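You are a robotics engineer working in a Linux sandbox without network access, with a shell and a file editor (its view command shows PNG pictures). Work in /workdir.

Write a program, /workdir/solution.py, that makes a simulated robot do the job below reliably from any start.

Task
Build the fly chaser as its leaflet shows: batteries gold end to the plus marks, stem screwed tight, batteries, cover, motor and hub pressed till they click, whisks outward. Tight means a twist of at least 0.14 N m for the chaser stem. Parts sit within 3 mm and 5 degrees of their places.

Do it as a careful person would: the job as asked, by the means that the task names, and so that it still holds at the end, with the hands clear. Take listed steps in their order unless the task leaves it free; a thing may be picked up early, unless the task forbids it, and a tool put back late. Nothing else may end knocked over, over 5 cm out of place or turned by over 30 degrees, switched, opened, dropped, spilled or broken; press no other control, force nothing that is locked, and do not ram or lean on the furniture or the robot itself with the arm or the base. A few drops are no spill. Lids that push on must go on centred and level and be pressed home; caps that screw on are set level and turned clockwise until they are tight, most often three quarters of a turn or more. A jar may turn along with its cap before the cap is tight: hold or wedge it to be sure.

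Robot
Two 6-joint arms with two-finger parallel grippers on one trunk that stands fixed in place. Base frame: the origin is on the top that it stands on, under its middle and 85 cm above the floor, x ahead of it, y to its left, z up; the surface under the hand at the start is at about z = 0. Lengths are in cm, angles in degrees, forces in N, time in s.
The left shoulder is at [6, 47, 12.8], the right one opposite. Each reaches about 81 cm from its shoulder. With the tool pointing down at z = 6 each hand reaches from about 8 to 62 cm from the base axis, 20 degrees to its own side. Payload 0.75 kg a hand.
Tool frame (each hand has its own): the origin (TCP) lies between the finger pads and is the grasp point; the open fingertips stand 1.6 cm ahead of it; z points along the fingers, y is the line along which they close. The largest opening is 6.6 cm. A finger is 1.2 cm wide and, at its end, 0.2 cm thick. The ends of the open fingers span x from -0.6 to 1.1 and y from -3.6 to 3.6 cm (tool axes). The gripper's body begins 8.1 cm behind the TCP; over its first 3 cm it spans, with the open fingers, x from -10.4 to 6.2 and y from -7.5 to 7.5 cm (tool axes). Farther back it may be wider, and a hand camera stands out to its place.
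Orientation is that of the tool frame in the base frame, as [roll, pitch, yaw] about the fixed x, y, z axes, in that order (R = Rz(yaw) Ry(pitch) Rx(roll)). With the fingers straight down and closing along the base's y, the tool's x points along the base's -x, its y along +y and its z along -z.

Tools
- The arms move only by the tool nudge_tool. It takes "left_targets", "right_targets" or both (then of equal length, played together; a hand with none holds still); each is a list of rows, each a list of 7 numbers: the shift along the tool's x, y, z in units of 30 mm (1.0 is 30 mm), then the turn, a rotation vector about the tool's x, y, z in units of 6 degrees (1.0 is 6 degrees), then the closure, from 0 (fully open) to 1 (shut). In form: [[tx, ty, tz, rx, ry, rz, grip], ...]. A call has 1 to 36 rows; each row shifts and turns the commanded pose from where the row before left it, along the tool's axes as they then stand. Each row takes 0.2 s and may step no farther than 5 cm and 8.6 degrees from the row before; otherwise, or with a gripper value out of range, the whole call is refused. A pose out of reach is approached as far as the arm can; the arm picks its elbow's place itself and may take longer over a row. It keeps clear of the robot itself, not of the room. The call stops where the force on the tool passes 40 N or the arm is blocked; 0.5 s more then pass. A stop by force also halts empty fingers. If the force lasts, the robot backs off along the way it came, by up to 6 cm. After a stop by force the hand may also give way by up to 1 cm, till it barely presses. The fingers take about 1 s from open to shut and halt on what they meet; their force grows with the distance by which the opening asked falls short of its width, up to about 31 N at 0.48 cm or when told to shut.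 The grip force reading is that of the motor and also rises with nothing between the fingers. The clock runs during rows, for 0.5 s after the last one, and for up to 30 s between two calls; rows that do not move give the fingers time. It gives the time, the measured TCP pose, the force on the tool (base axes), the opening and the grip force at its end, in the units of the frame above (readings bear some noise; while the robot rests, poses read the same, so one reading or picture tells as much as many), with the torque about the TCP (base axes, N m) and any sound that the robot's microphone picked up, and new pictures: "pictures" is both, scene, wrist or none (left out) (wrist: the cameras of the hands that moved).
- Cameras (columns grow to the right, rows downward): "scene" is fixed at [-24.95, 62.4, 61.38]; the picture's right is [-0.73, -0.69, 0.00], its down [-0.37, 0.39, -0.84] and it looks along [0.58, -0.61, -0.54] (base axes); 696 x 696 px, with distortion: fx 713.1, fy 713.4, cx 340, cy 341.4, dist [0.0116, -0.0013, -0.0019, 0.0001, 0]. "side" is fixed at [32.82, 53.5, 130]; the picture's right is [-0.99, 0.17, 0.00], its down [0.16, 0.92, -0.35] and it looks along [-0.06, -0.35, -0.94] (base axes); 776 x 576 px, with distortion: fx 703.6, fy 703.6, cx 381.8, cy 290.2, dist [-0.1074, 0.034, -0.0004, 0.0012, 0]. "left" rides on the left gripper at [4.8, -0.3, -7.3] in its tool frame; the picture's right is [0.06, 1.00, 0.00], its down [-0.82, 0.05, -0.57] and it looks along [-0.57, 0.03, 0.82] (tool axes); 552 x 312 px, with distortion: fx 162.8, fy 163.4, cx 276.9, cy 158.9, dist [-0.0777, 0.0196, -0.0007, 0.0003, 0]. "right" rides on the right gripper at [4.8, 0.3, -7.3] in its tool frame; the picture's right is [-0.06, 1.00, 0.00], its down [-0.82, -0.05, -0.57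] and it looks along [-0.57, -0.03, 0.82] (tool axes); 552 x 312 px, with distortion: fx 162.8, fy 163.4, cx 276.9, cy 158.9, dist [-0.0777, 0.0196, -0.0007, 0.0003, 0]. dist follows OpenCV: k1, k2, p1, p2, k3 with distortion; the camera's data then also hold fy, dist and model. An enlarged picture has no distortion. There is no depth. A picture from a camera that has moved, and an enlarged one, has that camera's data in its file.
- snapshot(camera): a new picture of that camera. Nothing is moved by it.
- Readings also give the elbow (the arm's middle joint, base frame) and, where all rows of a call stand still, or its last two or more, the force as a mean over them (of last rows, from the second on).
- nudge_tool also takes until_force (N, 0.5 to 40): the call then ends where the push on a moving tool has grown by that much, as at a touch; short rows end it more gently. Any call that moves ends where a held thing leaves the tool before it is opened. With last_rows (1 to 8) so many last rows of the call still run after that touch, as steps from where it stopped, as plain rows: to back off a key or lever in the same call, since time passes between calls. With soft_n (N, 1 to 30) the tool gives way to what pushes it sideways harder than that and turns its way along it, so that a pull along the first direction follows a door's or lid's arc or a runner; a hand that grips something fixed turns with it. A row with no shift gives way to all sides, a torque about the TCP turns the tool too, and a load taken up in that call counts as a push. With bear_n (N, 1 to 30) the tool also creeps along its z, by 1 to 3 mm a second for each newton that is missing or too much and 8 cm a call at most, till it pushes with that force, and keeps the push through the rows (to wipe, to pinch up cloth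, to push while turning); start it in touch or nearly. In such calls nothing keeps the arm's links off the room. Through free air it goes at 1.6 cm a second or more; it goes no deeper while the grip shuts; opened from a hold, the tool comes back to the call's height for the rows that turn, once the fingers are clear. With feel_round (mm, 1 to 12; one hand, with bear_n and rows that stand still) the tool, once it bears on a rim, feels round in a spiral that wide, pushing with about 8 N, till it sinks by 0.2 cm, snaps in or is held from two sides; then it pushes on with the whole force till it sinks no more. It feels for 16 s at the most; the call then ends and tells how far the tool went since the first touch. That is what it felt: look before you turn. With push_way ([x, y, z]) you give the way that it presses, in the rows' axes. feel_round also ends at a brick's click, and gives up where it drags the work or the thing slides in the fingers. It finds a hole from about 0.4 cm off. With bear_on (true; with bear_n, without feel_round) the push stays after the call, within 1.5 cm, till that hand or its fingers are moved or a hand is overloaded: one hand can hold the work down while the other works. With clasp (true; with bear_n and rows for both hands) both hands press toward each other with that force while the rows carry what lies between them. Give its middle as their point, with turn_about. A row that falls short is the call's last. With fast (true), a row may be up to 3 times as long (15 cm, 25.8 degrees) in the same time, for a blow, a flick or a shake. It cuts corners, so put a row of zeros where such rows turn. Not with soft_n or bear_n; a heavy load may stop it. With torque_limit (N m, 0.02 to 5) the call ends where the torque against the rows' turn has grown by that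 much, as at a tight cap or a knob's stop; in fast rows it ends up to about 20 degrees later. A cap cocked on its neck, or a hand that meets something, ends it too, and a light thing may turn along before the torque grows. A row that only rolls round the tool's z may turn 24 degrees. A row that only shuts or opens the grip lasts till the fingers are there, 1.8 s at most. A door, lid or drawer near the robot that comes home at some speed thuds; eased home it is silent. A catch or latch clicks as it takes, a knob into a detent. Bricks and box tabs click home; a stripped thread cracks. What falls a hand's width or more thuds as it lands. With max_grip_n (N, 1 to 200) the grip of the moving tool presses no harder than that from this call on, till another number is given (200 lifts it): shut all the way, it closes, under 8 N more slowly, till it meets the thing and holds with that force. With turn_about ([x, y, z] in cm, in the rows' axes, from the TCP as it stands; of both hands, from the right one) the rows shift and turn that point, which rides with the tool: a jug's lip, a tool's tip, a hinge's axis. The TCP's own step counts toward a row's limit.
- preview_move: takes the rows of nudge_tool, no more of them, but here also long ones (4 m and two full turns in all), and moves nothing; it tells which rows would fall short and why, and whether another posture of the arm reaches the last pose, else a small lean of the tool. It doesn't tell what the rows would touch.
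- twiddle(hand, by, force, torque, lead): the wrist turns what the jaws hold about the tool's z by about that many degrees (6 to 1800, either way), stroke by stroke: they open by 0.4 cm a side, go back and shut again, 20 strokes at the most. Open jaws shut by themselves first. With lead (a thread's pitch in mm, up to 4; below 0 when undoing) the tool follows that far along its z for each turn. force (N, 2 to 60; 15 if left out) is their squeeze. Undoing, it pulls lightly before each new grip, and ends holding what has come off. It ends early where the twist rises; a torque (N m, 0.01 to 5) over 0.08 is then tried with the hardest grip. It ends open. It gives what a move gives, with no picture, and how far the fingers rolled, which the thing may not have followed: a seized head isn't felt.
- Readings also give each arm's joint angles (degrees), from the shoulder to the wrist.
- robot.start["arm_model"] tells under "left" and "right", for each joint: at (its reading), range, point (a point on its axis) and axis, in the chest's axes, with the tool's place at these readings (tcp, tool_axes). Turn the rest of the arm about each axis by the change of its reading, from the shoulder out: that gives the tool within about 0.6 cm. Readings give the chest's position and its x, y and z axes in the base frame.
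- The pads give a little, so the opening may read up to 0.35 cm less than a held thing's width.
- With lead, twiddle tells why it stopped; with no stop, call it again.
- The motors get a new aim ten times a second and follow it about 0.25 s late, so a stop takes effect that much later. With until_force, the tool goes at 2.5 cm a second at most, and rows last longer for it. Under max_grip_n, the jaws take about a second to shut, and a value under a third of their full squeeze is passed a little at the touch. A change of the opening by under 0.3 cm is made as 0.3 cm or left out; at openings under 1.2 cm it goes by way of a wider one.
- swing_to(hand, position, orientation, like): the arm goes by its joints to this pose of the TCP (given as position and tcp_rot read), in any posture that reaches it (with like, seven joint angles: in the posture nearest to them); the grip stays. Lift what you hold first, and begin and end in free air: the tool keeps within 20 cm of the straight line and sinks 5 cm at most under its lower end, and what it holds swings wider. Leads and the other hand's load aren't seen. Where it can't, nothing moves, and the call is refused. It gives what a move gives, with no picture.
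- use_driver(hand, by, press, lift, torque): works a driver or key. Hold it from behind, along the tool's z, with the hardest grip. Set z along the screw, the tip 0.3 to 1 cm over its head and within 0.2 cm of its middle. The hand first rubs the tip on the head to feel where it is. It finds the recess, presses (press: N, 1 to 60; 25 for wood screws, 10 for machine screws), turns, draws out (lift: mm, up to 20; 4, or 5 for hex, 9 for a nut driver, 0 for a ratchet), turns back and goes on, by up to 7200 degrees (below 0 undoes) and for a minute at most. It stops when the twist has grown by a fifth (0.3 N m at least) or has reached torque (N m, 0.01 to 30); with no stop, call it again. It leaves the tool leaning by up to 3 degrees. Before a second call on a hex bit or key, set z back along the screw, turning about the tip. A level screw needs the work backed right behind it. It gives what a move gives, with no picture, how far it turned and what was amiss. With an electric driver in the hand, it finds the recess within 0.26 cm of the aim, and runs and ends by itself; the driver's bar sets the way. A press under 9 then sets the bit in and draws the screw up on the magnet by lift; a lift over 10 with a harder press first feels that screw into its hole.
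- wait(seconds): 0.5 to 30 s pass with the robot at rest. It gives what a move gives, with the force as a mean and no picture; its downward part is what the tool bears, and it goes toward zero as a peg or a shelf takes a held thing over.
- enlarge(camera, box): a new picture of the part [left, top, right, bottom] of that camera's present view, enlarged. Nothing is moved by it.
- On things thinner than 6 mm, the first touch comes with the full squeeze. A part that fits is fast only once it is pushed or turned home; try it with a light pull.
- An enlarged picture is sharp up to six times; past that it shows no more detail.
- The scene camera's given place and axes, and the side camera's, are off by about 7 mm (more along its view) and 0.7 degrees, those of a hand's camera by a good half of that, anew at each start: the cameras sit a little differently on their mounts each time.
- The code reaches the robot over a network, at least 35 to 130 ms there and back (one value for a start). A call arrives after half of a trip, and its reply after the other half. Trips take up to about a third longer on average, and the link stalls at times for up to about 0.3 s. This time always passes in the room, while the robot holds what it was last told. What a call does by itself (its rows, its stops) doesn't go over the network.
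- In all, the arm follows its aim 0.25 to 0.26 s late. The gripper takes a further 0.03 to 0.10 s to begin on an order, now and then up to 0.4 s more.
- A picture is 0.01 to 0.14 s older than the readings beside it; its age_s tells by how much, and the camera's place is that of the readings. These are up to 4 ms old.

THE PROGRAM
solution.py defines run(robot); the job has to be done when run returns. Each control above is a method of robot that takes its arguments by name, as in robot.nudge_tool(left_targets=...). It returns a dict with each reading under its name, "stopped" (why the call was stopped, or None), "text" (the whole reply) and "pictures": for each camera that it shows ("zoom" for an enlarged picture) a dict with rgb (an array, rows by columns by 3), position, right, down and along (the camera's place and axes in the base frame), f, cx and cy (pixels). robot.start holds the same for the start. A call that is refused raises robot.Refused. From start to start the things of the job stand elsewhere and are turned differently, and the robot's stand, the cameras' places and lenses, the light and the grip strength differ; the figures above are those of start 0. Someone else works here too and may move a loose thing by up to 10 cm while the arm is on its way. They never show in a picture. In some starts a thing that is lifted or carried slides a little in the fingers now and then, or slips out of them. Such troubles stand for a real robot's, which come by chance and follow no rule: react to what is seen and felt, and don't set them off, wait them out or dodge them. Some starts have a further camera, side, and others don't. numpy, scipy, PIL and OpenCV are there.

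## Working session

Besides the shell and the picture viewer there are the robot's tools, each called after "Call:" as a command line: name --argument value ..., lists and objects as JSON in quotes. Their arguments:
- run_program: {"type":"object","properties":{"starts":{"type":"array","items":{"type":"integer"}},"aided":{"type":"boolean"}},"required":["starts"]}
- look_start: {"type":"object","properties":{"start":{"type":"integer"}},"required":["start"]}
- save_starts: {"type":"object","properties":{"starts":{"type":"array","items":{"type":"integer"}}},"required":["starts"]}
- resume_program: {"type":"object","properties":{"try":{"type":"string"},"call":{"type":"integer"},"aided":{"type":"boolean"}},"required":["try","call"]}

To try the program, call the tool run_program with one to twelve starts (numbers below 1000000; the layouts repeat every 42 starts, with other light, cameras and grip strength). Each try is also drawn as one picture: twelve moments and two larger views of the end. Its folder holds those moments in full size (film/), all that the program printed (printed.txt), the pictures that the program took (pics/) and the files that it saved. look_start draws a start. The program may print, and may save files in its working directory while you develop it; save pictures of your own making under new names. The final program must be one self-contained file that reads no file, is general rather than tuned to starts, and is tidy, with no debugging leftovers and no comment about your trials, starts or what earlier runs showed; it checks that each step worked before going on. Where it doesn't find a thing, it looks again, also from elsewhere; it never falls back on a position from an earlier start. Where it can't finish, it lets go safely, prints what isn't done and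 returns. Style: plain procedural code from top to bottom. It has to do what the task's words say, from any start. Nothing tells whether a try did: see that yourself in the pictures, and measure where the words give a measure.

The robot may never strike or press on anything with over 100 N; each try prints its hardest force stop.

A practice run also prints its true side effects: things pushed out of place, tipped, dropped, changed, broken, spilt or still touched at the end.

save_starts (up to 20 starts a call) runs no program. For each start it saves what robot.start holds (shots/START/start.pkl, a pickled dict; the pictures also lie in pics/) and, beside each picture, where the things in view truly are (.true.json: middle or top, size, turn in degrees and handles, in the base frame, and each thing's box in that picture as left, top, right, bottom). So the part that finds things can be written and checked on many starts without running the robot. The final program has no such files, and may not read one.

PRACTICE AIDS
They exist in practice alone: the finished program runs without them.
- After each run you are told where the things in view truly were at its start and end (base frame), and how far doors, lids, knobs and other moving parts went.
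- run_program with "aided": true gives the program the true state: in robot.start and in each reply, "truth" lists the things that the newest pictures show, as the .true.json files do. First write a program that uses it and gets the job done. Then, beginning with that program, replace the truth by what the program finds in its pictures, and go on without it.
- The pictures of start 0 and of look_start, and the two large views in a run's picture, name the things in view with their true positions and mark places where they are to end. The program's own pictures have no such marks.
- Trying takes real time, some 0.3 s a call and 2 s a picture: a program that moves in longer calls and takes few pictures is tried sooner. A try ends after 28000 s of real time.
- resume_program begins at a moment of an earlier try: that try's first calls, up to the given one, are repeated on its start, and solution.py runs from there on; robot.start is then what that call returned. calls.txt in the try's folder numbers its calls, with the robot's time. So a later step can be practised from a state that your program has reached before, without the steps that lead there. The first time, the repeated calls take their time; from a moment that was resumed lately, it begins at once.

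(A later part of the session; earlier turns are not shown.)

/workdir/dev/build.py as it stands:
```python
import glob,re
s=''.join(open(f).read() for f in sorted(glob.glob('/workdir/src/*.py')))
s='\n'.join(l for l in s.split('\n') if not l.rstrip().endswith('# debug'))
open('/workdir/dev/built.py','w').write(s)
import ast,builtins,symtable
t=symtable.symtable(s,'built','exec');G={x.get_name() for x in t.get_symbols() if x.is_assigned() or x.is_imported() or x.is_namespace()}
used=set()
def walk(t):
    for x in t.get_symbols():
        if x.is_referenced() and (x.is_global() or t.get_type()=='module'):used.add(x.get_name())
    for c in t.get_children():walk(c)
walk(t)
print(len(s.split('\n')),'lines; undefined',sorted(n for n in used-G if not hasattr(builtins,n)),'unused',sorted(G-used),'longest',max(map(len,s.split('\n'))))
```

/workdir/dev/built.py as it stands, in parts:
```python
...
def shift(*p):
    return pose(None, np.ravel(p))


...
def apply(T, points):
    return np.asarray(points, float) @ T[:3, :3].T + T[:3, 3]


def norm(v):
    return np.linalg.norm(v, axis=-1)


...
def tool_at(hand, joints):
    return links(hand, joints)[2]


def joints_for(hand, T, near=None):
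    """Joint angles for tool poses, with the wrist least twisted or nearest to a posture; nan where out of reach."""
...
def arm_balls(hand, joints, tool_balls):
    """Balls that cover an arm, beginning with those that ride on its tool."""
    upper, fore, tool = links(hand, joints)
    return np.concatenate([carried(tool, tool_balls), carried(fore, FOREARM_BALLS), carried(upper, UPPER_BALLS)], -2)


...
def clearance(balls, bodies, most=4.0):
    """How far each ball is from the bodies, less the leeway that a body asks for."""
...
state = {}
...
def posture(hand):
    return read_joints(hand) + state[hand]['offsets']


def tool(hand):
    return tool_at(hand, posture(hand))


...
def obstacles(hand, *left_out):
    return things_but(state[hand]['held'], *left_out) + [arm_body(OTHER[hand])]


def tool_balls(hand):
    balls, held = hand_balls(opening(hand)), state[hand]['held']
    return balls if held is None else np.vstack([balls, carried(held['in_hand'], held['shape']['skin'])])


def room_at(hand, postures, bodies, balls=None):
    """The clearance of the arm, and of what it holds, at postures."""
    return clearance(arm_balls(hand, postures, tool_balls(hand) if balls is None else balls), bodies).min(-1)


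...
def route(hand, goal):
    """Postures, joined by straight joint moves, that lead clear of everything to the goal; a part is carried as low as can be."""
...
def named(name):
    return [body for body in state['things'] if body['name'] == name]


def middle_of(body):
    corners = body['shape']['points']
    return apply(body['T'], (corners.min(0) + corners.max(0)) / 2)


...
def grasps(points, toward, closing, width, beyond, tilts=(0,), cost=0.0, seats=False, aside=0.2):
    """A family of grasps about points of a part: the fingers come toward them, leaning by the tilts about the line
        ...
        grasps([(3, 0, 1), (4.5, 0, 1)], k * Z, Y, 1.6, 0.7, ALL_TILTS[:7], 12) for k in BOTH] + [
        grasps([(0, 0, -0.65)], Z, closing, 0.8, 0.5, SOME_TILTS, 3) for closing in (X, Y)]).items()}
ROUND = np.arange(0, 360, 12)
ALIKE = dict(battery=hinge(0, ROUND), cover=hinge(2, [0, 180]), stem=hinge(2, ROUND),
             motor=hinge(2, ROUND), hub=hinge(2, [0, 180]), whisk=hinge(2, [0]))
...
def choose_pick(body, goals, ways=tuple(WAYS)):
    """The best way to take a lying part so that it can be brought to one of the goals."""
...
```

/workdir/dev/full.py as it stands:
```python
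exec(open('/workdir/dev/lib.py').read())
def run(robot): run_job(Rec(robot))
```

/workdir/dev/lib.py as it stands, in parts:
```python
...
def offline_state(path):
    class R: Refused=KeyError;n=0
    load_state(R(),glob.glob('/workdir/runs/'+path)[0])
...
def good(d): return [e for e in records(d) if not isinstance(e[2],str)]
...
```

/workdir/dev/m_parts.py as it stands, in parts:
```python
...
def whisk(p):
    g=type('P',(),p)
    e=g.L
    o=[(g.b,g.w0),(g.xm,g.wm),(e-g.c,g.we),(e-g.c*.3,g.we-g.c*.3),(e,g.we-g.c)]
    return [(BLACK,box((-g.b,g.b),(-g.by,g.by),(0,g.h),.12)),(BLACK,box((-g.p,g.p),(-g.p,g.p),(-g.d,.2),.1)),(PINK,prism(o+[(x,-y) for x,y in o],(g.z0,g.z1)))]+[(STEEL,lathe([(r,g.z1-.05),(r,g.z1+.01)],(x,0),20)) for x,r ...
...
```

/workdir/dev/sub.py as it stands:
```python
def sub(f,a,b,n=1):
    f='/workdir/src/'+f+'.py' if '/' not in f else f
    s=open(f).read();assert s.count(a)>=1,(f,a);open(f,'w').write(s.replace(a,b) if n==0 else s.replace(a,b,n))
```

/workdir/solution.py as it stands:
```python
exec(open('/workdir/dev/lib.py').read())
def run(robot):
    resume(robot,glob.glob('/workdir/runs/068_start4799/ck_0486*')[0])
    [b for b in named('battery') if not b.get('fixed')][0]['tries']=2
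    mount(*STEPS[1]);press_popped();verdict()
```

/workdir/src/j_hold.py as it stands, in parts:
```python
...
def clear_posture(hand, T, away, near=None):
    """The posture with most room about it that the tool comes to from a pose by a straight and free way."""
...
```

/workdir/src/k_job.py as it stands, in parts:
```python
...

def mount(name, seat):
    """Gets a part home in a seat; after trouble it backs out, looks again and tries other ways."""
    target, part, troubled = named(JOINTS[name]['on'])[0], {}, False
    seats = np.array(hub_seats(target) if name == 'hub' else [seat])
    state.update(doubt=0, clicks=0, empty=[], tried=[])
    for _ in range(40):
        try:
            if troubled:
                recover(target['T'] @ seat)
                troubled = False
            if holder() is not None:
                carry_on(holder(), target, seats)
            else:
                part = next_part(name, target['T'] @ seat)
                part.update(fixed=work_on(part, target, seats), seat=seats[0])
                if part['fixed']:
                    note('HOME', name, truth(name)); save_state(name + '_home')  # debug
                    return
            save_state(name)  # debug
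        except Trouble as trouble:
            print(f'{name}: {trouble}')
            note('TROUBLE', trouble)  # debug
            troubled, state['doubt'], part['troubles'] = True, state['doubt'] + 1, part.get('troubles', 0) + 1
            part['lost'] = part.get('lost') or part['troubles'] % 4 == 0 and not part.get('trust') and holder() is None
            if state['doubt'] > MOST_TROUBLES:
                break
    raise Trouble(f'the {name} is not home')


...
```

```bash
cd /workdir; awk '$1>=1042 && $1<=1120' runs/068_start4707/log.txt | cut -c1-200; cat src/d_arm.py src/f_look.py
```

```text
1042 lying 0.89
1042 whisk    m0.89 d[ 0.17 -0.05  0.11] yaw 0 tilt 2/2
1042   by hub 0.78 [ 0.   -0.02  0.    0.43  0.96  0.53]
1042 misfit [ 0.07 -0.01  0.02] 2.63
1042 HOME whisk [([32.1, 22.8, 21.5], 88.0, 2), ([40.5, 18.4, 1.2], -99.0, 9)]
1053 lying 0.8
1053 whisk    m0.80 d[ 0.31 -0.01  0.17] yaw -0 tilt 9/9
1053   by board 0.73 [-0.   -0.02  0.19  0.01  0.02  0.02]
1053 misfit [ 13.03  -9.7  -19.48] 11.28
1053 plan left relay 43.1 [3.2  0.   1.88] [ 0.03  0.15 -0.99] 1.6 1.8 
1054 TROUBLE no free way for the left arm
1063 chaser 0.62 [-0.1  -0.02  0.07 -0.01  0.57  0.03]
1074 lying 0.8
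1074 whisk    m0.80 d[0.35 0.07 0.2 ] yaw -0 tilt 9/9
1074   by board 0.79 [ 0.03  0.09  0.03  0.01 -0.   -0.03]
1074 misfit [ 13.13  -9.84 -19.36] 11.35
1074 plan left relay 59.2 [3.2  0.   2.18] [ 0.03  0.15 -0.99] 1.6 1.8 
1075 TROUBLE no free way for the left arm
1085 chaser 0.68 [ 0.08  0.09  0.01  0.3  -0.16  0.28]
1094 lying 0.72
1094 whisk    m0.72 d[0.31 0.06 0.29] yaw -0 tilt 9/9
1094   by board 0.88 [-0.01  0.02  0.07  0.    0.01 -0.03]
1094 misfit [ 12.96  -9.79 -19.38] 11.31
1094 plan left relay 71.65 [2.8  0.   1.88] [ 0.03  0.15 -0.99] 1.6 1.8 
1095 TROUBLE no free way for the left arm
1105 chaser 0.68 [-0.05 -0.01 -0.01 -0.    0.08 -0.22]
1114 lying 0.79
1114 whisk    m0.79 d[0.31 0.02 0.21] yaw 0 tilt 9/9
1114   by board 0.89 [ 0.01 -0.08 -0.08 -0.02  0.01 -0.  ]
1114 misfit [ 12.99  -9.79 -19.43] 11.05
1114 plan left relay 78.23 [4.7  0.   2.18] [-0.18  0.18 -0.97] 1.6 1.8 lean


# ---------------------------------------------------------------------------
# The arms: kinematics and clearance
# ---------------------------------------------------------------------------

HANDS = ('left', 'right')
OTHER = dict(left='right', right='left')
SHOULDER = dict(left=np.array([6, 47, 12.8]), right=np.array([6, -47, 12.8]))
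SIGNS = dict(left=np.array([-1, 1, 1, -1, 1, -1]), right=np.ones(6))
LOWEST, HIGHEST = np.array([-175, -104, 2, -175, -105, -175]), np.array([175, 70, 178, 175, 126, 175])
UPPER_ARM, FOREARM, HAND_LENGTH = np.array([5.955, 0, 30]), 30.0, 19.98
MOUNTS = dict(left=pose(rot([-28.05, -26.48, 83.54]), (4.77, -0.27, -7.37)),
              right=pose(rot([-26.78, -28.58, 90.17]), (4.8, 0.27, -7.37)))
FULL_OPENING = 6.6


def hinge(axis, degrees):
    """Turns about the axis with this number, as a stack of poses."""
    i, j = (axis + 1) % 3, (axis + 2) % 3
    T = np.zeros(np.shape(degrees) + (4, 4)) + np.eye(4)
    T[..., i, i] = T[..., j, j] = np.cos(np.radians(degrees))
    T[..., j, i] = np.sin(np.radians(degrees))
    T[..., i, j] = -T[..., j, i]
    return T


def links(hand, joints):
    """The poses of upper arm, forearm and tool, for one set of joint angles or many."""
    a = np.moveaxis(joints * SIGNS[hand], -1, 0)
    upper = shift(SHOULDER[hand]) @ hinge(2, a[0]) @ hinge(1, a[1])
    fore = upper @ shift(UPPER_ARM) @ hinge(1, a[2])
    return upper, fore, fore @ shift(FOREARM * Z) @ hinge(2, a[3]) @ hinge(1, a[4]) @ hinge(2, a[5]) @ shift(HAND_LENGTH * Z)


def tool_at(hand, joints):
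    return links(hand, joints)[2]


def joints_for(hand, T, near=None):
    """Joint angles for tool poses, with the wrist least twisted or nearest to a posture; nan where out of reach."""
    x, y, z = np.moveaxis(T[..., :3, 3] - HAND_LENGTH * T[..., :3, 2] - SHOULDER[hand], -1, 0)
    upper, kink = norm(UPPER_ARM), np.arctan2(UPPER_ARM[0], UPPER_ARM[2])
    cos = (x ** 2 + y ** 2 + z ** 2 - upper ** 2 - FOREARM ** 2) / (2 * upper * FOREARM)
    bend = np.arccos(np.where(abs(cos) < 1, cos, np.nan))
    lean = np.arctan2(np.hypot(x, y), z) - np.arctan2(FOREARM * np.sin(bend), upper + FOREARM * cos)
    arm = np.degrees([np.arctan2(y, x), lean - kink, bend + kink])
    M = hinge(1, -arm[1] - arm[2]) @ hinge(2, -arm[0]) @ T
    both = [np.stack([*arm, *np.degrees([np.arctan2(k * M[..., 1, 2], k * M[..., 0, 2]), k * np.arccos(M[..., 2, 2].clip(-1, 1)),
                                         np.arctan2(k * M[..., 2, 1], -k * M[..., 2, 0])])], -1) * SIGNS[hand] for k in BOTH]
    cost = [abs(q[..., 3:4]) if near is None else abs(q - near)[..., 3:5].sum(-1, keepdims=True) for q in both]
    return np.where(cost[0] < cost[1], *both)


def joint_room(joints):
    """Degrees that a posture keeps from the joints' stops, from the straight elbow and from folding the hand on to the shoulder."""
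    room = np.minimum(np.minimum(joints - LOWEST, HIGHEST - joints).min(-1), joints[..., 2] - 22)
    folded = joints[..., 2] + 0.4 * joints[..., 4] * np.cos(np.radians(joints[..., 3]))
    return np.nan_to_num(np.minimum(room, 176 - folded), nan=-99)


def ball_row(a, b, radius, count):
    return np.column_stack([np.linspace(a, b, count), np.full(count, radius)])


FINGER_BALLS = np.concatenate([ball_row((x0, y, z), (x1, y, z), r, 4) for x0, x1, y, z, r in (
    (-0.4, 0.85, 0.1, 1.48, 0.1), (-0.4, 0.9, 0.18, 1.0, 0.17), (-0.4, 0.9, 0.3, 0.45, 0.26), (-0.45, 0.9, 0.47, -0.2, 0.36),
    (-0.6, 0.95, 0.7, -1.0, 0.5), (-0.8, 1.05, 0.97, -2.0, 0.65), (-1.1, 1.4, 1.3, -3.2, 0.85), (-1.6, 1.7, 1.6, -4.8, 1.15),
    (-0.7, 0.7, 1.9, -6.8, 1.4))])
HAND_BALLS = np.concatenate([
    ball_row((-1.0, -6.1, -9.3), (-1.0, 6.1, -9.3), 1.7, 7), ball_row((1.0, -6.1, -9.3), (1.0, 6.1, -9.3), 1.7, 7),
    ball_row((0, 0, -12.2), (0, 0, -20), 3.5, 4), ball_row((3.2, 0, -9), (5, 0, -8), 1.3, 2),
    ball_row((-6.7, -1.2, -12), (-6.7, 1.2, -12), 1.9, 2), ball_row((-8.9, -1.2, -10.8), (-8.9, 1.2, -10.8), 1.9, 2),
    ball_row((-4, 0, -12), (-4, 0, -12), 1.8, 1)])
FOREARM_BALLS = np.concatenate([ball_row((0, 0, 0), (0, 0, 0), 5, 1), ball_row((0, 0, 4), (0, 0, 27), 3.9, 7)])
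UPPER_BALLS = ball_row((0, 0, 14), (0, 0, 30), 3.6, 5)
FINGERS = 2 * len(FINGER_BALLS)


def carried(T, balls):
    """Balls, given in the frame of a pose or of a stack of poses, in the world."""
    middles = balls[:, :3] @ np.swapaxes(T[..., :3, :3], -1, -2) + T[..., None, :3, 3]
    return np.concatenate([middles, np.broadcast_to(balls[:, 3:], middles.shape[:-1] + (1,))], -1)


def hand_balls(opening):
    return np.concatenate([(FINGER_BALLS + [0, opening / 2, 0, 0]) * [1, k, 1, 1] for k in BOTH] + [HAND_BALLS])


def arm_balls(hand, joints, tool_balls):
    """Balls that cover an arm, beginning with those that ride on its tool."""
    upper, fore, tool = links(hand, joints)
    return np.concatenate([carried(tool, tool_balls), carried(fore, FOREARM_BALLS), carried(upper, UPPER_BALLS)], -2)


def off_box(points, low, high):
    out = np.maximum(low - points, points - high)
    return norm(np.maximum(out, 0)) + np.minimum(out.max(-1), 0)


def clearance(balls, bodies, most=4.0):
    """How far each ball is from the bodies, less the leeway that a body asks for."""
    flat = balls.reshape(-1, 4).astype(np.float32)
    room = np.full(len(flat), most, np.float32)
    for body in bodies:
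        radii = flat[:, 3] + np.float32(body.get('leeway', 0))
        if 'balls' in body:
            local, middles = flat[:, :3], body['balls'][:, :3]
            rows = np.flatnonzero(off_box(local, middles.min(0) - 5, middles.max(0) + 5) - radii < room)
            apart = cdist(local[rows], middles) - body['balls'][:, 3]
            room[rows] = np.minimum(room[rows], apart.min(1) - radii[rows])
            continue
        bounds = body['shape']['bounds']
        local = apply(inv(body['T']), flat[:, :3]).astype(np.float32)
        near = np.flatnonzero(off_box(local, bounds[:, 0].min(0), bounds[:, 1].max(0)) - radii < room)
        for (low, high), planes in zip(bounds, body['shape']['planes']) if len(near) else ():
            apart = off_box(local[near], low, high) - radii[near]
            close = apart < room[near]
            rows = near[close]
            outside = (local[rows] @ planes[:, :3].T + planes[:, 3]).max(1) - radii[rows]
            room[rows] = np.minimum(room[rows], np.maximum(apart[close], outside))
    return room.reshape(balls.shape[:-1])


# ---------------------------------------------------------------------------
# Taking pictures with the hands' cameras
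# ---------------------------------------------------------------------------

def hand_shape(hand):
    """The fingers and the body of a gripper, as they hide things from the other hand's camera."""
    solids = finger_solids(opening(hand), HIDDEN) + [(HIDDEN, box(2.8, 7.6, (-11, -7.8))), (HIDDEN, lathe([(3.5, -11), (3.5, -22)], n=8))]
    return dict(shape=make_shape(solids), T=tool(hand))


def picture(hand, middle=None, half_width=None):
    """An enlarged picture about a pixel of the hand's camera, or its whole view."""
    if state['stirred']:
        call('wait', seconds=0.5)
    size = np.array(state['robot'].start['pictures'][hand]['rgb'].shape[1::-1])
    half = size / 2 if half_width is None else np.clip(half_width, size[0] / 12, size[0] / 2) * size / size[0]
    middle = np.clip(size / 2 if middle is None else middle, half, size - half)
    frame = np.r_[middle - half, middle + half].round().astype(int).tolist()
    shot = listen(state['robot'].enlarge(camera=hand, box=frame))['pictures']['zoom']
    view = dict(hand=hand, joints=read_joints(hand), f=shot['f'], c=np.array([shot['cx'], shot['cy']]),
                rgb=cv2.GaussianBlur(shot['rgb'].astype(np.float32), (0, 0), 0.7), maps={},
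                hiders=[dict(shape=make_shape(finger_solids(opening(hand), HIDDEN))), hand_shape(OTHER[hand])])
    return dict(place_view(view), open=sight_map(view, []))


def place_view(view):
    """Puts a view where the calibration says that it was taken from."""
    arm = state[view['hand']]
    T = tool_at(view['hand'], view['joints'] + arm['offsets'])
    view['T'], view['hiders'][0]['T'] = T @ arm['mount'], T
    return view


def lens(hand, T):
    shot = state['robot'].start['pictures'][hand]
    return dict(T=T @ state[hand]['mount'], f=shot['f'], c=np.array([shot['cx'], shot['cy']]), rgb=shot['rgb'])


def close_up(hand, points, slack):
    """A picture that is filled by these points and some cm about them."""
    camera = lens(hand, tool(hand))
    px, depth = project(camera, points)
    low, high = px.min(0), px.max(0)
    half = (high - low) / 2 + slack * camera['f'] / max(depth.mean(), 3)
    return picture(hand, (low + high) / 2, max(half[0], half[1] * camera['rgb'].shape[1] / camera['rgb'].shape[0]))


def corners_of(body):
    return apply(body['T'], body['shape']['points'])


def viewpoints(hand, point, distances, steepness, count=900):
    """Postures from which the camera sees a point past the fingers, and the directions that it looks in."""
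    random, mount = state['random'], state[hand]['mount']
    dip, bearing = np.radians(random.uniform(*steepness, count)), random.uniform(0, 2 * np.pi, count)
    looks = np.column_stack([np.cos(dip) * np.cos(bearing), np.cos(dip) * np.sin(bearing), -np.sin(dip)])
    ahead = unit(np.column_stack([random.uniform(-0.35, 0.35, count), random.uniform(-0.52, -0.36, count), np.ones(count)]))
    ahead = ahead @ mount[:3, :3].T
    R = frames(random.normal(size=(count, 3)), looks) @ np.swapaxes(frames(X, ahead), 1, 2)
    T = np.zeros((count, 4, 4)) + np.eye(4)
    T[:, :3, :3], T[:, :3, 3] = R, point - random.uniform(*distances, count)[:, None] * looks - R @ mount[:3, 3]
    postures = joints_for(hand, T, posture(hand))
    keep = np.flatnonzero((joint_room(postures) > 6) & (abs(postures[:, 3]) < 110) & (postures[:, 2] < 140))
    keep = keep[room_at(hand, postures[keep], obstacles(hand)) > 3.2]
    return postures[keep], looks[keep]


def effort(hand, postures):
    return norm((postures - posture(hand)) * [1, 1, 1, 0.6, 0.6, 0.4])


def share_in_sight(hand, joints, points, bodies):
    """The share of the points that the hand's camera would see from a posture."""
    T, other = tool_at(hand, joints), arm_body(OTHER[hand])['balls'][FINGERS + 14:]
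    camera = lens(hand, T)
    eye, fingers = camera['T'][:3, 3], dict(shape=make_shape(finger_solids(opening(hand), HIDDEN)), T=T)
    passing = cdist(np.linspace(eye, points.mean(0), 12), other[:, :3]) - other[:, 3]
    clear = (cast_all(bodies + [fingers, hand_shape(OTHER[hand])], eye, points - eye)[0] > 0.97) & in_picture(camera, project(camera, points)[0], 6)
    return clear.mean() * (passing.min() > 0.5)


def look_at(hand, points, bodies, earlier=(), distances=(14, 22), steepness=(45, 85), slack=2.0, across=None, most_hidden=0.35):
    """Takes a close-up of points from where these bodies do not hide them, and from another side than in earlier views."""
    middle = points.mean(0)
    for farther in (0, 8, 16):
        postures, looks = viewpoints(hand, middle, np.add(distances, farther), steepness)
        cost = effort(hand, postures)
        for view in earlier:
            cost += 6 * np.maximum(45 - angle(looks, middle - view['T'][:3, 3]), 0)
        if across is not None:
            cost += 150 * abs(looks @ across)
        best = np.argsort(cost)[:20]
        hidden = np.array([1 - share_in_sight(hand, joints, points, bodies) for joints in postures[best]])
        if len(best) and hidden.min() < most_hidden:
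            travel(hand, postures[best[np.argmin(cost[best] + 400 * hidden)]])
            return close_up(hand, points, slack)
    raise NoWay(f'the {hand} camera finds no free view')


# ---------------------------------------------------------------------------
# Calibration: the cameras' seats from the fingers, the joints' offsets from sightings of things that lie still
# ---------------------------------------------------------------------------

def find_mount(hand):
    """Fits the camera's seat to the open fingers; where they do not stand out, the wrist turns to another background."""
    fingers, best = dict(shape=make_shape(finger_solids(FULL_OPENING, BLACK)), T=np.eye(4), used=True), 0.4
    for wrist in ((0, 0, 0), (0, -20, 40), (0, -20, -40), (20, -30, 90)):
        with suppress(NoWay):
            travel(hand, HOME[hand] + np.r_[0, 0, 0, wrist])
        shot = picture(hand, (277, 159), 125)
        for guess in sorted(product((0, -0.7, 0.7), repeat=3), key=norm):
            rig = dict(T=shift(guess) @ MOUNTS[hand], info=spread(0.3, 0.4))
            view = dict(shot, rig=rig, T=rig['T'], hiders=[])
            for reach in (30, 16, 8):
                fit([view], [fingers], reach, [rig])
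            if fingers['match'] > best:
                best, state[hand]['mount'], state[hand]['seat'] = fingers['match'], rig['T'], rig['T']
                note('mount', hand, fingers['match'], gap(MOUNTS[hand], rig['T']))  # debug
            if best > 0.82:
                return


def sighting(view, body, doubt):
    """Where the camera was with respect to a body, if the body shows well within so many cm of its place."""
    shown, view = dict(shape=body['shape'], T=body['T'], used=True), dict(view)
    if doubt > 0.6:
        poses = [moved(body['T'], np.r_[0, 0, 0, 0, 0, k * doubt]) for k in (-1, 0, 1)]
        shown['T'] = max(search([view], body['shape'], poses, disc_of(doubt, 0.3)), key=lambda found: found[0])[1]
    view['rig'] = rig = dict(T=view['T'], info=spread(3, 6))
    for reach in (16, 7):
        fit([view], [shown], reach, [rig])
    if shown['match'] < 0.42 or shown['seen'] < 60:
        return []
    root = np.linalg.cholesky(inv(rig['cov'] + inv(spread(0.04, 0.08)))).T
    return [dict(hand=view['hand'], joints=view['joints'], body=body, camera=inv(shown['T']) @ view['T'], root=root)]


def lever(arm):
    """Turns a small move of a rigid thing about one point into the same move about a point that lies so far from it."""
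    return np.block([[np.eye(3), np.radians(np.cross(np.eye(3), arm).T)], [np.zeros((3, 3)), np.eye(3)]])


def solve_offsets(sightings, marks):
    """Finds the offsets, mounts and poses of the marks that explain the sightings best.  Returns each sighting's misfit."""
    doubts = np.r_[[0.7, 0.5, 0.5, 2.5, 2.5, 2.5, 0.015, 0.015, 0.03, 0.3, 0.3, 0.3] * 2, [6] * 6 * len(marks)]
    for softness in (1000, 100, 30, 10, 5, 4, 4, 4):
        x = np.concatenate([np.r_[state[hand]['offsets'], gap(np.eye(4), state[hand]['mount'] @ inv(state[hand]['seat']))]
                            for hand in HANDS] + [np.zeros(6)] * len(marks))
        rows, errors, misfits = [np.diag(1 / doubts)], [x / doubts], []
        for s in sightings:
            arm, J = state[s['hand']], np.zeros((6, len(x)))
            T = tool_at(s['hand'], s['joints'] + arm['offsets'])
            camera = T @ arm['mount']
            i, j = 12 * HANDS.index(s['hand']), 24 + 6 * [mark is s['body'] for mark in marks].index(True)
            J[:, i:i + 6] = jacobian(s['hand'], s['joints'] + arm['offsets'], arm['mount'][:3, 3])
            J[:, i + 6:i + 12] = lever((camera - T)[:3, 3]) @ np.kron(np.eye(2), T[:3, :3])
            J[:, j:j + 6] = -lever((camera - s['body']['T'])[:3, 3])
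            error = s['root'] @ gap(s['body']['T'] @ s['camera'], camera)
            weight = (1 + (norm(error) / softness) ** 2) ** -0.5
            rows, errors, misfits = rows + [weight * s['root'] @ J], errors + [weight * error], misfits + [norm(error)]
        for k, mark in enumerate(marks):
            if mark['name'] == 'board':
                rows.append(np.eye(len(x))[26 + 6 * k:29 + 6 * k] / 0.05)
                errors.append(np.r_[mark['T'][2, 3], rotvec(mark['T'])[:2]] / 0.05)
        step = -np.linalg.lstsq(np.vstack(rows), np.concatenate(errors), rcond=None)[0]
        for hand, part in zip(HANDS, step[:24].reshape(2, 12)):
            state[hand]['offsets'] = state[hand]['offsets'] + part[:6]
            state[hand]['mount'] = moved(np.eye(4), part[6:]) @ state[hand]['mount']
        for mark, part in zip(marks, step[24:].reshape(-1, 6)):
            mark['T'] = moved(mark['T'], part)
    return np.array(misfits)
```

```bash
cd /workdir; for d in runs/06[0-7]*; do echo "${d:5} $(cat $d/printed.txt | tr '\n' ';' | cut -c1-250)"; done | awk 'NF>1'; ls -d runs/06[0-7]* | wc -l; awk '$1>=0' runs/068_start4752/log.txt | sed -n '/DROP stem/,/HOME stem/p' | grep -v 'creep\|twist\|  by' | cut -c1-210 | head -70
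```

```text
060_start14 cover: the fingers do not get at the cover;cover: the cover is not where it was seen;cover: the cover is not where it should be;
060_start15 battery: the fingers do not get at the battery;motor: the fingers do not get at the motor;
060_start16 hub: the hub is not where it was seen;hub: the hub is not where it should be;
060_start18 battery: the battery and the base do not show as they should;
060_start19 battery: the robot refused: row 1 steps farther than a row can; nothing moved;battery: the robot refused: row 1 steps farther than a row can; nothing moved;battery: the robot refused: row 1 steps farther than a row can; nothing moved;battery: the rob
061_start20 stem: the stem is not where it should be;
061_start21 whisk: no grasp brings the whisk to its place;whisk: no grasp brings the whisk to its place;whisk: no grasp brings the whisk to its place;whisk: no grasp brings the whisk to its place;whisk: no grasp brings the whisk to its place;whisk: no grasp brin
061_start22 hub: the fingers do not get at the hub;
061_start23 cover: the cover slipped out of the fingers;cover: the fingers do not get at the cover;cover: the cover is not where it should be;cover: the cover does not show in the fingers;cover: the cover does not show in the fingers;cover: the cover does not sh
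061_start26 battery: the battery slipped out of the fingers;battery: the battery is not where it should be;
062_start14 press 0 clicks 1;press 1 clicks 0;press 2 clicks 0;
064_start21 whisk: the whisk is not where it was seen;
065_start30 battery: right hand out of reach, approached as far as the arm can;
065_start33 cover: the cover is not where it was seen;cover: the cover is not where it should be;cover: the fingers do not get at the cover;
065_start34 battery: the battery is not where it was seen;battery: the battery is not where it should be;
065_start36 cover: the cover is not where it should be;
065_start37 cover: the fingers do not get at the cover;
065_start38 cover: the cover slipped out of the fingers;
066_start1007 hub: the hub is not where it was seen;hub: the hub is not where it should be;
066_start4388 battery: the battery is not where it was seen;battery: the battery is not where it should be;
066_start5501 motor: the motor is not where it should be;
067_start4282 whisk: no free way for the left arm;
067_start4326 battery: the battery and the base do not show as they should;cover: the cover is not where it should be;stem: the stem is not where it should be;stem: the fingers do not get at the stem;stem: the fingers do not get at the stem;stem: the fingers do no
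067_start4370 battery: the fingers missed the battery;battery: the fingers do not get at the battery;battery: the fingers missed the battery;battery: the fingers missed the battery;battery: the fingers do not get at the battery;battery: the fingers missed the batt
067_start4415 cover: the cover is not where it should be;
067_start4461 battery: the battery slipped out of the fingers;battery: the battery is not where it was seen;battery: the battery is not where it should be;whisk: the whisk has slid in the fingers;whisk: the whisk has slid in the fingers;whisk: there is no place to
067_start4504 whisk: no free way for the right arm;
41
472 DROP stem [20.56 12.   16.82]
474 TROUBLE the stem slipped out of the fingers
487 chaser 0.58 [-0.05 -0.2  -0.18 -0.19  0.94 -0.5 ]
531 board 0.8 [-0.03 -0.13  0.05 -0.17 -0.13  0.14]
531 found whisk[41. 23.  2.]0.67 whisk[19. 26.  1.]0.72 motor[41.  6.  3.]0.85 hub[ 32. -14.   2.]0.73 stem[ 31. -43.   2.]0.42
540 lying 0.31
540 misfit [-13.94  53.2   -1.82] 92.11
540 TROUBLE the stem is not where it should be
550 chaser 0.53 [-0.12  0.12  0.08  0.38  0.36  0.2 ]
590 board 0.77 [-0.05 -0.18 -0.02 -0.06 -0.05  0.14]
590 found whisk[41. 23.  2.]0.67 whisk[19. 26.  1.]0.72 motor[41.  6.  3.]0.85 hub[ 32. -14.   2.]0.73 stem[18. 26.  3.]0.58
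599 lying 0.68
599 stem     m0.68 d[  0.93  11.84 -10.69] yaw -113 tilt 85/29
599 misfit [  5.93 -18.83  -4.5 ] 85.32
599 TROUBLE no grasp brings the stem to its place
608 chaser 0.57 [ 0.07 -0.07 -0.04 -0.23 -0.34 -0.09]
615 lying 0.56
615 stem     m0.56 d[ 0.82 13.59 -9.42] yaw 65 tilt 88/29
615 misfit [ 3.72 -7.5  -2.87] 87.31
615 plan left handover 24.07 [0.12 1.15 7.77] [ 0.1   0.44 -0.89] 2.18 1.8 
620 hover 0.55 70 [ 0.16  0.05 -0.03 -4.32  0.02 -0.11]
634 TROUBLE the fingers do not get at the stem
644 chaser 0.68 [-0.01  0.15 -0.02  0.43 -0.07  0.02]
651 lying 0.56
651 stem     m0.56 d[ 4.38 12.81 -1.85] yaw 155 tilt 90/108
651 misfit [ 3.65 -7.98 -2.51] 90.43
651 plan left handover 29.31 [0.12 1.15 3.27] [ 0.09  0.4  -0.91] 2.18 1.8 
656 hover 0.68 103 [-0.09 -0.31 -0.1  -5.4  -0.12 -2.71]
671 TROUBLE the fingers do not get at the stem
682 chaser 0.51 [ 0.09 -0.06  0.07 -0.23  0.36 -0.26]
689 lying 0.56
689 stem     m0.56 d[ 4.48 11.14 -1.63] yaw -24 tilt 89/108
689 misfit [  6.47 -19.38  -2.5 ] 89.05
689 plan left direct 23.94 [-0.58  1.    6.73] [ 0.08  0.39 -0.92] 2.18 1.8 
694 hover 0.69 122 [-0.05 -0.06  0.25 -1.37 -0.07 -1.46]
707 shut 0.18 32.7
708 TROUBLE the fingers missed the stem
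718 chaser 0.62 [-0.06 -0.05 -0.04 -0.38 -0.26  0.15]
758 board 0.82 [-0.08 -0.02  0.19 -0.01 -0.12  0.04]
758 found whisk[41. 23.  2.]0.67 whisk[19. 26.  1.]0.72 motor[41.  6.  3.]0.85 hub[ 32. -14.   2.]0.73 stem[14. 14.  3.]0.66
767 lying 0.72
767 stem     m0.72 d[-0.15 -0.03 -0.01] yaw -134 tilt 109/108
767 misfit [ 0.71 -0.37  1.36] 109.19
767 plan right direct 12.19 [0.27 0.84 6.2 ] [ 0.39  0.21 -0.9 ] 2.18 1.8 
776 hover 0.74 123 [ 0.08 -0.11  0.22  0.09  0.27 -0.01]
788 shut 2.09 33.0
792 held 0.66 [-0.03  0.02  0.16  0.   -1.25  0.25]
792 carry right direct 7.39
797 held 0.75 [-0.01 -0.   -0.12 -0.    0.66 -0.03]
800 cmp 0.74 0.0 held [ 0.    0.01  0.03  0.   -0.15  0.03] on [0. 0. 0. 0. 0. 0.]
806 cmp 0.77 0.7 held [ 0.01 -0.01  0.03  0.   -0.11 -0.07] on [-0.35 -0.4  -0.16 -0.55 -1.38 -0.18]
814 cmp 0.73 0.71 held [-0.01  0.01 -0.03  0.    0.24  0.02] on [ 0.37 -0.01  0.22  0.44  0.26 -0.59]
827 cmp 0.68 0.8 held [-0.   -0.   -0.01 -0.    0.06 -0.01] on [ 0.   -0.02 -0.02  0.39  0.57  0.3 ]
827 misfit [-0.05 -0.09  0.78] 1.79
841 lying 0.62
841 stem     m0.62 d[0.13 0.01 0.19] yaw 107 tilt 0/0
841 misfit [-0.17 -0.43  0.63] 0.81
841 TROUBLE the stem is not where it should be
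851 chaser 0.59 [ 0.01  0.42 -0.11  1.39 -0.71  1.18]
859 lying 0.46
859 stem     m0.46 d[-0.11 -0.07  0.05] yaw 118 tilt 1/0
859 misfit [-0.2   0.1   0.54] 1.46
859 top left 0.1 2.18 [ 0.01 -0.02 -1.  ]
865 hover 0.54 131 [-0.03  0.06  0.11  0.05  0.66  0.  ]
923 nudge_tool {'stopped': 'stopped in row 32 (left hand): the torque grew by the amount asked; the commanded pose is '}
935 chaser 0.58 [-0.05  0.03 -0.07 -0.3   0.21 -2.27]
943 lying 0.62
943 stem     m0.62 d[-0.05  0.01 -0.07] yaw 69 tilt 0/0
943 misfit [-0.05  0.07 -0.02] 1.6
943 HOME stem [([20.7, 12.2, 10.1], 95.0, 0)]
```

```bash
cd /workdir; cat > dev/t2.py <<'E'
exec(open('/workdir/dev/lib.py').read())
d='068_start4707';L=good('/workdir/runs/'+d)
offline_state(d+'/ck_1042*');state['reading']=L[1054][2]
w=[b for b in named('whisk') if not b.get('fixed')][0];hub=named('hub')[0]
print(middle_of(w),[ (b['name'],middle_of(b).round()) for b in state['things']])
plan=choose_pick(w,[hub['T']@JOINTS['whisk']['seats'][1]]);print(plan['hand'],plan['way'],plan['cost'])
h=plan['hand'];T=w['T']@plan['reach'];state['reading'][h+'_opening']=plan['open']
q=joints_for(h,T);print(T[:3,3],T[:3,2],q)
for far in range(0,16,1):
    j=joints_for(h,shift(-far*T[:3,2])@T,q);B=arm_balls(h,j,tool_balls(h))
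    r=[(clearance(B,[b]).min(),clearance(B,[b]).argmin(),b.get('name')) for b in obstacles(h)];print(far,sorted(r,key=lambda x:x[0])[:2])
g=clear_posture(h,T,-T[:3,2]);print(tool_at(h,g)[:3,3],room_at(h,g,obstacles(h)),room_at(h,posture(h),obstacles(h)),tool(h)[:3,3])
try:print(route(h,g))
except Trouble as e:print(e)
E
python3 dev/t2.py; grep -B3 'no free way' runs/067_start4282/log.txt runs/067_start4504/log.txt | cut -c1-200
```

```text
[40.87 18.42  1.31] [('table', array([ 0.,  0., -3.])), ('trunk', array([-2.,  0., 30.])), ('board', array([33.,  6.,  1.])), ('base', array([28., 13.,  3.])), ('zone', array([27., 73.,  5.])), ('zone', array([59., 77., 15.])), ('zone', array([ 46., -53.,   2.])), ('zone', array([ 62., -50.,  10.])), ('leaflet', array([55., -4., 13.])), ('scale', array([57., 29., 11.])), ('printer', array([54., 47.,  5.])), ('whisk', array([32., 23., 22.])), ('whisk', array([41., 18.,  1.])), ('battery', array([24., 14.,  4.])), ('battery', array([25., 11.,  4.])), ('motor', array([32., 14., 18.])), ('cover', array([25., 12.,  5.])), ('stem', array([32., 14., 10.])), ('hub', array([32., 14., 21.]))]
left relay 44.87145096978652
[41.38 21.85  3.56] [ 0.05  0.15 -0.99] [ 39.23  24.94  93.32  -9.16  65.41 124.21]
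0 [(np.float32(0.6607146), np.int64(103), 'whisk'), (np.float32(0.9065379), np.int64(3), 'whisk')]
1 [(np.float32(0.9065372), np.int64(39), 'whisk'), (np.float32(1.094218), np.int64(72), 'scale')]
2 [(np.float32(1.2360256), np.int64(72), 'scale'), (np.float32(1.272661), np.int64(3), 'whisk')]
3 [(np.float32(1.3778312), np.int64(72), 'scale'), (np.float32(2.246103), np.int64(2), 'whisk')]
4 [(np.float32(1.541043), np.int64(72), 'scale'), (np.float32(2.9119203), np.int64(85), 'motor')]
5 [(np.float32(0.84261775), np.int64(72), 'scale'), (np.float32(2.653907), np.int64(85), 'hub')]
6 [(np.float32(0.16878772), np.int64(72), 'scale'), (np.float32(1.995652), np.int64(85), 'hub')]
7 [(np.float32(-0.11267674), np.int64(72), 'scale'), (np.float32(1.1958971), np.int64(78), 'whisk')]
8 [(np.float32(0.05900097), np.int64(72), 'scale'), (np.float32(0.30366564), np.int64(78), 'whisk')]
9 [(np.float32(-0.24178648), np.int64(85), 'whisk'), (np.float32(0.6086414), np.int64(72), 'scale')]
10 [(np.float32(-0.2816429), np.int64(85), 'whisk'), (np.float32(0.9914082), np.int64(32), 'scale')]
11 [(np.float32(-0.32150316), np.int64(85), 'whisk'), (np.float32(0.8375772), np.int64(28), 'scale')]
12 [(np.float32(0.098875284), np.int64(85), 'whisk'), (np.float32(0.8129201), np.int64(28), 'scale')]
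13 [(np.float32(1.026483), np.int64(85), 'whisk'), (np.float32(1.1016265), np.int64(28), 'scale')]
14 [(np.float32(1.7032639), np.int64(24), 'scale'), (np.float32(1.8999026), np.int64(85), 'whisk')]
15 [(np.float32(2.0703092), np.int64(24), 'scale'), (np.float32(2.4813862), np.int64(71), 'whisk')]
[41.19 21.25  7.51] 1.541043 4.0 [27.38 22.77 13.45]
no free way for the left arm
runs/067_start4282/log.txt-992 held 0.9 [-0.03 -0.02 -0.02 -1.23  1.61 -0.27]
runs/067_start4282/log.txt-992 carry left two handovers 53.06
runs/067_start4282/log.txt-992 meet 53.06 [-0.2   0.   -1.73] [0. 0. 1.]
runs/067_start4282/log.txt:992 TROUBLE no free way for the left arm
--
runs/067_start4504/log.txt-891 meet 21.97 [-0.28  0.    1.97] [ 0.41  0.   -0.91]
runs/067_start4504/log.txt-896 held 0.8 [-0.15 -0.01  0.73 -1.53  5.01  0.18]
runs/067_start4504/log.txt-905 held 0.85 [ 0.04  0.01 -0.29  0.56  2.31  0.5 ]
runs/067_start4504/log.txt:906 TROUBLE no free way for the right arm
```

```bash
cd /workdir; sed -n '/DROP hub/,/carry/p' runs/068_start4799/log.txt | grep -v 'creep\|twist\|  by' | cut -c1-200 | head -30; echo; sed -n '/DROP whisk/,/HOME/p' runs/068_start4843/log.txt | grep -v 'twist\|  by\|chaser\|misfit\|lying' | cut -c1-230 | head -50
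```

```text
1172 DROP hub [40.58 -8.   18.37]
1174 TROUBLE the hub slipped out of the fingers
1187 chaser 0.66 [ 0.09 -0.06  0.02  0.   -0.54  0.25]
1231 board 0.71 [ 0.21 -0.15  0.16  0.27  0.01 -0.15]
1231 found whisk[42. 27.  2.]0.69 whisk[32. 27.  3.]0.63 hub[38. 26.  1.]0.74
1234 TROUBLE the left camera finds no free view
1244 chaser 0.61 [-0.02  0.04  0.13  0.04  0.01  0.07]
1245 TROUBLE the left camera finds no free view
1255 chaser 0.61 [ 0.04  0.13 -0.02  0.33  0.09 -0.34]
1256 TROUBLE the left camera finds no free view
1266 chaser 0.69 [ 0.02 -0.06 -0.02 -0.17 -0.04  0.07]
1267 TROUBLE the left camera finds no free view
1277 chaser 0.67 [-0.06  0.21  0.11  0.76  0.06  0.31]
1318 board 0.7 [ 0.18 -0.21  0.2   0.21 -0.12  0.01]
1318 found whisk[42. 27.  2.]0.69 whisk[32. 27.  3.]0.63 hub[41. -8.  2.]0.80
1325 lying 0.71
1325 hub      m0.71 d[-0.06 -0.41  0.08] yaw -1 tilt 15/13
1325 misfit [ -7.7  -21.32 -18.56] 15.34
1325 plan right direct 8.76 [-0.87  0.    1.71] [ 0.39  0.04 -0.92] 1.79 1.8 
1331 hover 0.86 89 [ 0.04  0.08  0.17  1.95 -0.22 -0.31]
1343 shut 1.7 33.6
1346 held 0.85 [-0.06  0.01 -0.16  0.49 -1.33  0.09]
1346 carry right direct 6.33

1109 DROP whisk [24.63 18.28 29.1 ]
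1111 TROUBLE the whisk slipped out of the fingers
1167 board 0.78 [-0.04 -0.06 -0.   -0.07 -0.18  0.  ]
1167 found whisk[44. 27.  1.]0.81 whisk[18. 18.  1.]0.70
1176 whisk    m0.83 d[-0.17 -0.3   0.06] yaw -0 tilt 73/71
1176 plan right handover 33.1 [3.3  1.18 1.  ] [ 0.24  0.43 -0.87] 0.18 1.8 lean
1186 hover 0.61 100 [ 0.06  0.05 -0.02  2.37  0.05  0.4 ]
1194 creep 159:-8,14/0 163:-3,13/6 162:-3,2/9 165:-4,-2/15 169:4,-13/17 [ 0.44  0.62 -1.55]
1194 TROUBLE the fingers do not get at the whisk
1216 whisk    m0.70 d[-0.16 -0.25 -0.06] yaw -0 tilt 71/71
1216 plan left two handovers 43.46 [7.2  0.88 1.  ] [ 0.18  0.28 -0.94] 0.18 1.8 
1221 hover 0.9 107 [ 0.1  -0.11  0.21  0.55  1.86  0.66]
1231 creep 176:10,-1/0 157:8,2/0 141:5,4/0 115:3,5/0 91:5,-4/0 72:-16,-9/0 52:1,-3/-1 41:1,11/1 28:6,4/1 [ 0.1  -0.   -0.02]
1232 shut 0.09 32.6
1236 held 0.84 [ 0.05 -0.03 -0.65 -0.44 -5.57 -0.  ]
1236 carry left two handovers 35.05
1236 meet 35.05 [-0.2   0.   -1.73] [0. 0. 1.]
1241 held 0.79 [  0.5    0.03   2.47   0.42 -13.31   0.29]
1248 held 0.8 [-0.62  0.11 -2.18  2.13 20.6   0.21]
1254 hover 0.64 73 [-0.01  0.21 -0.13 -0.43  1.12  2.08]
1266 creep 187:-3,6/0 170:4,2/0 156:2,-2/0 140:-1,3/1 118:-4,-7/0 110:-6,-11/0 88:-10,-13/1 65:-8,-10/1 51:-1,-4/0 24:2,8/0 -2:8,8/1 [0.1  0.04 0.06]
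1267 shut 1.29 33.2
1268 TROUBLE the fingers missed the whisk
1282 lay [35.27 27.89  2.39] [-0.45  0.89  0.  ]
1290 held 0.75 [  0.69  -0.07   2.55  -2.4  -20.    -0.08]
1298 creep 147:-7,7/0 140:-4,5/2 124:-4,7/2 109:-4,8/7 109:-3,9/11 [-0.02  0.1  -1.09]
1307 whisk    m0.63 d[-0.22 -0.21  0.03] yaw 1 tilt 91/90
1307 plan left two handovers 37.83 [3.7  0.88 1.  ] [-0.06 -0.04 -1.  ] 0.18 1.8 
1312 hover 0.85 117 [ 0.1   0.02  0.32 -0.96  2.69 -0.3 ]
1322 creep 177:7,4/0 150:1,4/0 131:3,-2/0 112:-5,-1/0 96:-2,-5/0 74:-1,-6/1 55:-6,-10/0 38:-2,3/0 16:-3,0/0 [ 0.03 -0.06  0.05]
1323 shut 0.09 32.6
1327 held 0.78 [ 0.13 -0.01 -0.22 -0.35  0.51 -0.05]
1327 carry left two handovers 34.34
1327 meet 34.34 [ 0.    0.2  -1.73] [0. 0. 1.]
1336 held 0.8 [-0.01 -0.01  0.34  0.4   5.97 -0.1 ]
1343 held 0.73 [ 0.14  0.31 -0.28  2.47 -3.8  -0.52]
1348 hover 0.7 74 [-0.01  0.03 -0.19 -3.6  -1.23 -0.01]
1358 creep 180:-17,3/0 159:-3,1/3 130:1,-3/3 127:-2,-8/3 93:11,-5/3 77:12,-8/4 51:14,-11/2 41:10,-11/1 25:-5,4/2 [-0.01  0.03 -0.02]
1359 shut 1.47 33.0
1360 TROUBLE the fingers missed the whisk
1373 held 0.84 [-0.14 -0.31  0.31 -2.48  3.2   0.53]
1373 carry left two handovers 32.12
1373 meet 32.12 [-0.2   0.   -1.73] [0. 0. 1.]
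1380 held 0.76 [-0.1   0.01  0.06 -2.03 -7.8  -0.01]
1387 held 0.86 [-0.11  0.03 -0.43  2.75  4.35 -0.39]
1392 hover 0.84 59 [ 0.04  0.02 -0.22 -1.04  1.76  0.54]
1404 creep 187:-1,-1/0 172:-8,-18/1 165:-10,-20/4 154:2,-21/2 115:11,3/1 107:3,-7/4 96:-4,-5/4 71:2,-4/4 52:1,-5/3 37:-2,1/5 20:-3,-5/4 [ 0.01 -0.02 -0.  ]
1405 shut 1.29 32.7
1406 TROUBLE the fingers missed the whisk
1418 held 0.83 [ 0.12 -0.05  0.37 -1.36 -4.67  0.37]
```

```bash
cd /workdir; cat > /tmp/e1.py <<'E'
exec(open('/workdir/dev/sub.py').read())
sub('i_grasp',"grasps([(0, 0, -0.65)], Z, closing","grasps([(0, 0, -0.88)], Z, closing")
sub('k_job',"""def mount(name, seat):""",'''def far_socket_first(hub):
    """Numbers the hub's sockets so that the first whisk does not bar the way to the second."""
    whisks = named('whisk')
    if whisks and not any(whisk.get('fixed') for whisk in whisks):
        hub['T'] = max(hub['T'] @ ALIKE['hub'], key=lambda T: min(norm(apply(T, 9 * X) - middle_of(whisk)) for whisk in whisks))


def mount(name, seat):''')
sub('k_job',"""    state.update(doubt=0, clicks=0, empty=[], tried=[])
""","""    state.update(doubt=0, clicks=0, empty=[], tried=[])
    if name == 'whisk':
        far_socket_first(target)
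""")
E
python3 /tmp/e1.py; cp dev/full.py solution.py; python3 dev/build.py; cat dev/queue.txt | head -5
```

```text
2342 lines; undefined [] unused ['clear_of_hand', 'run'] longest 148
```

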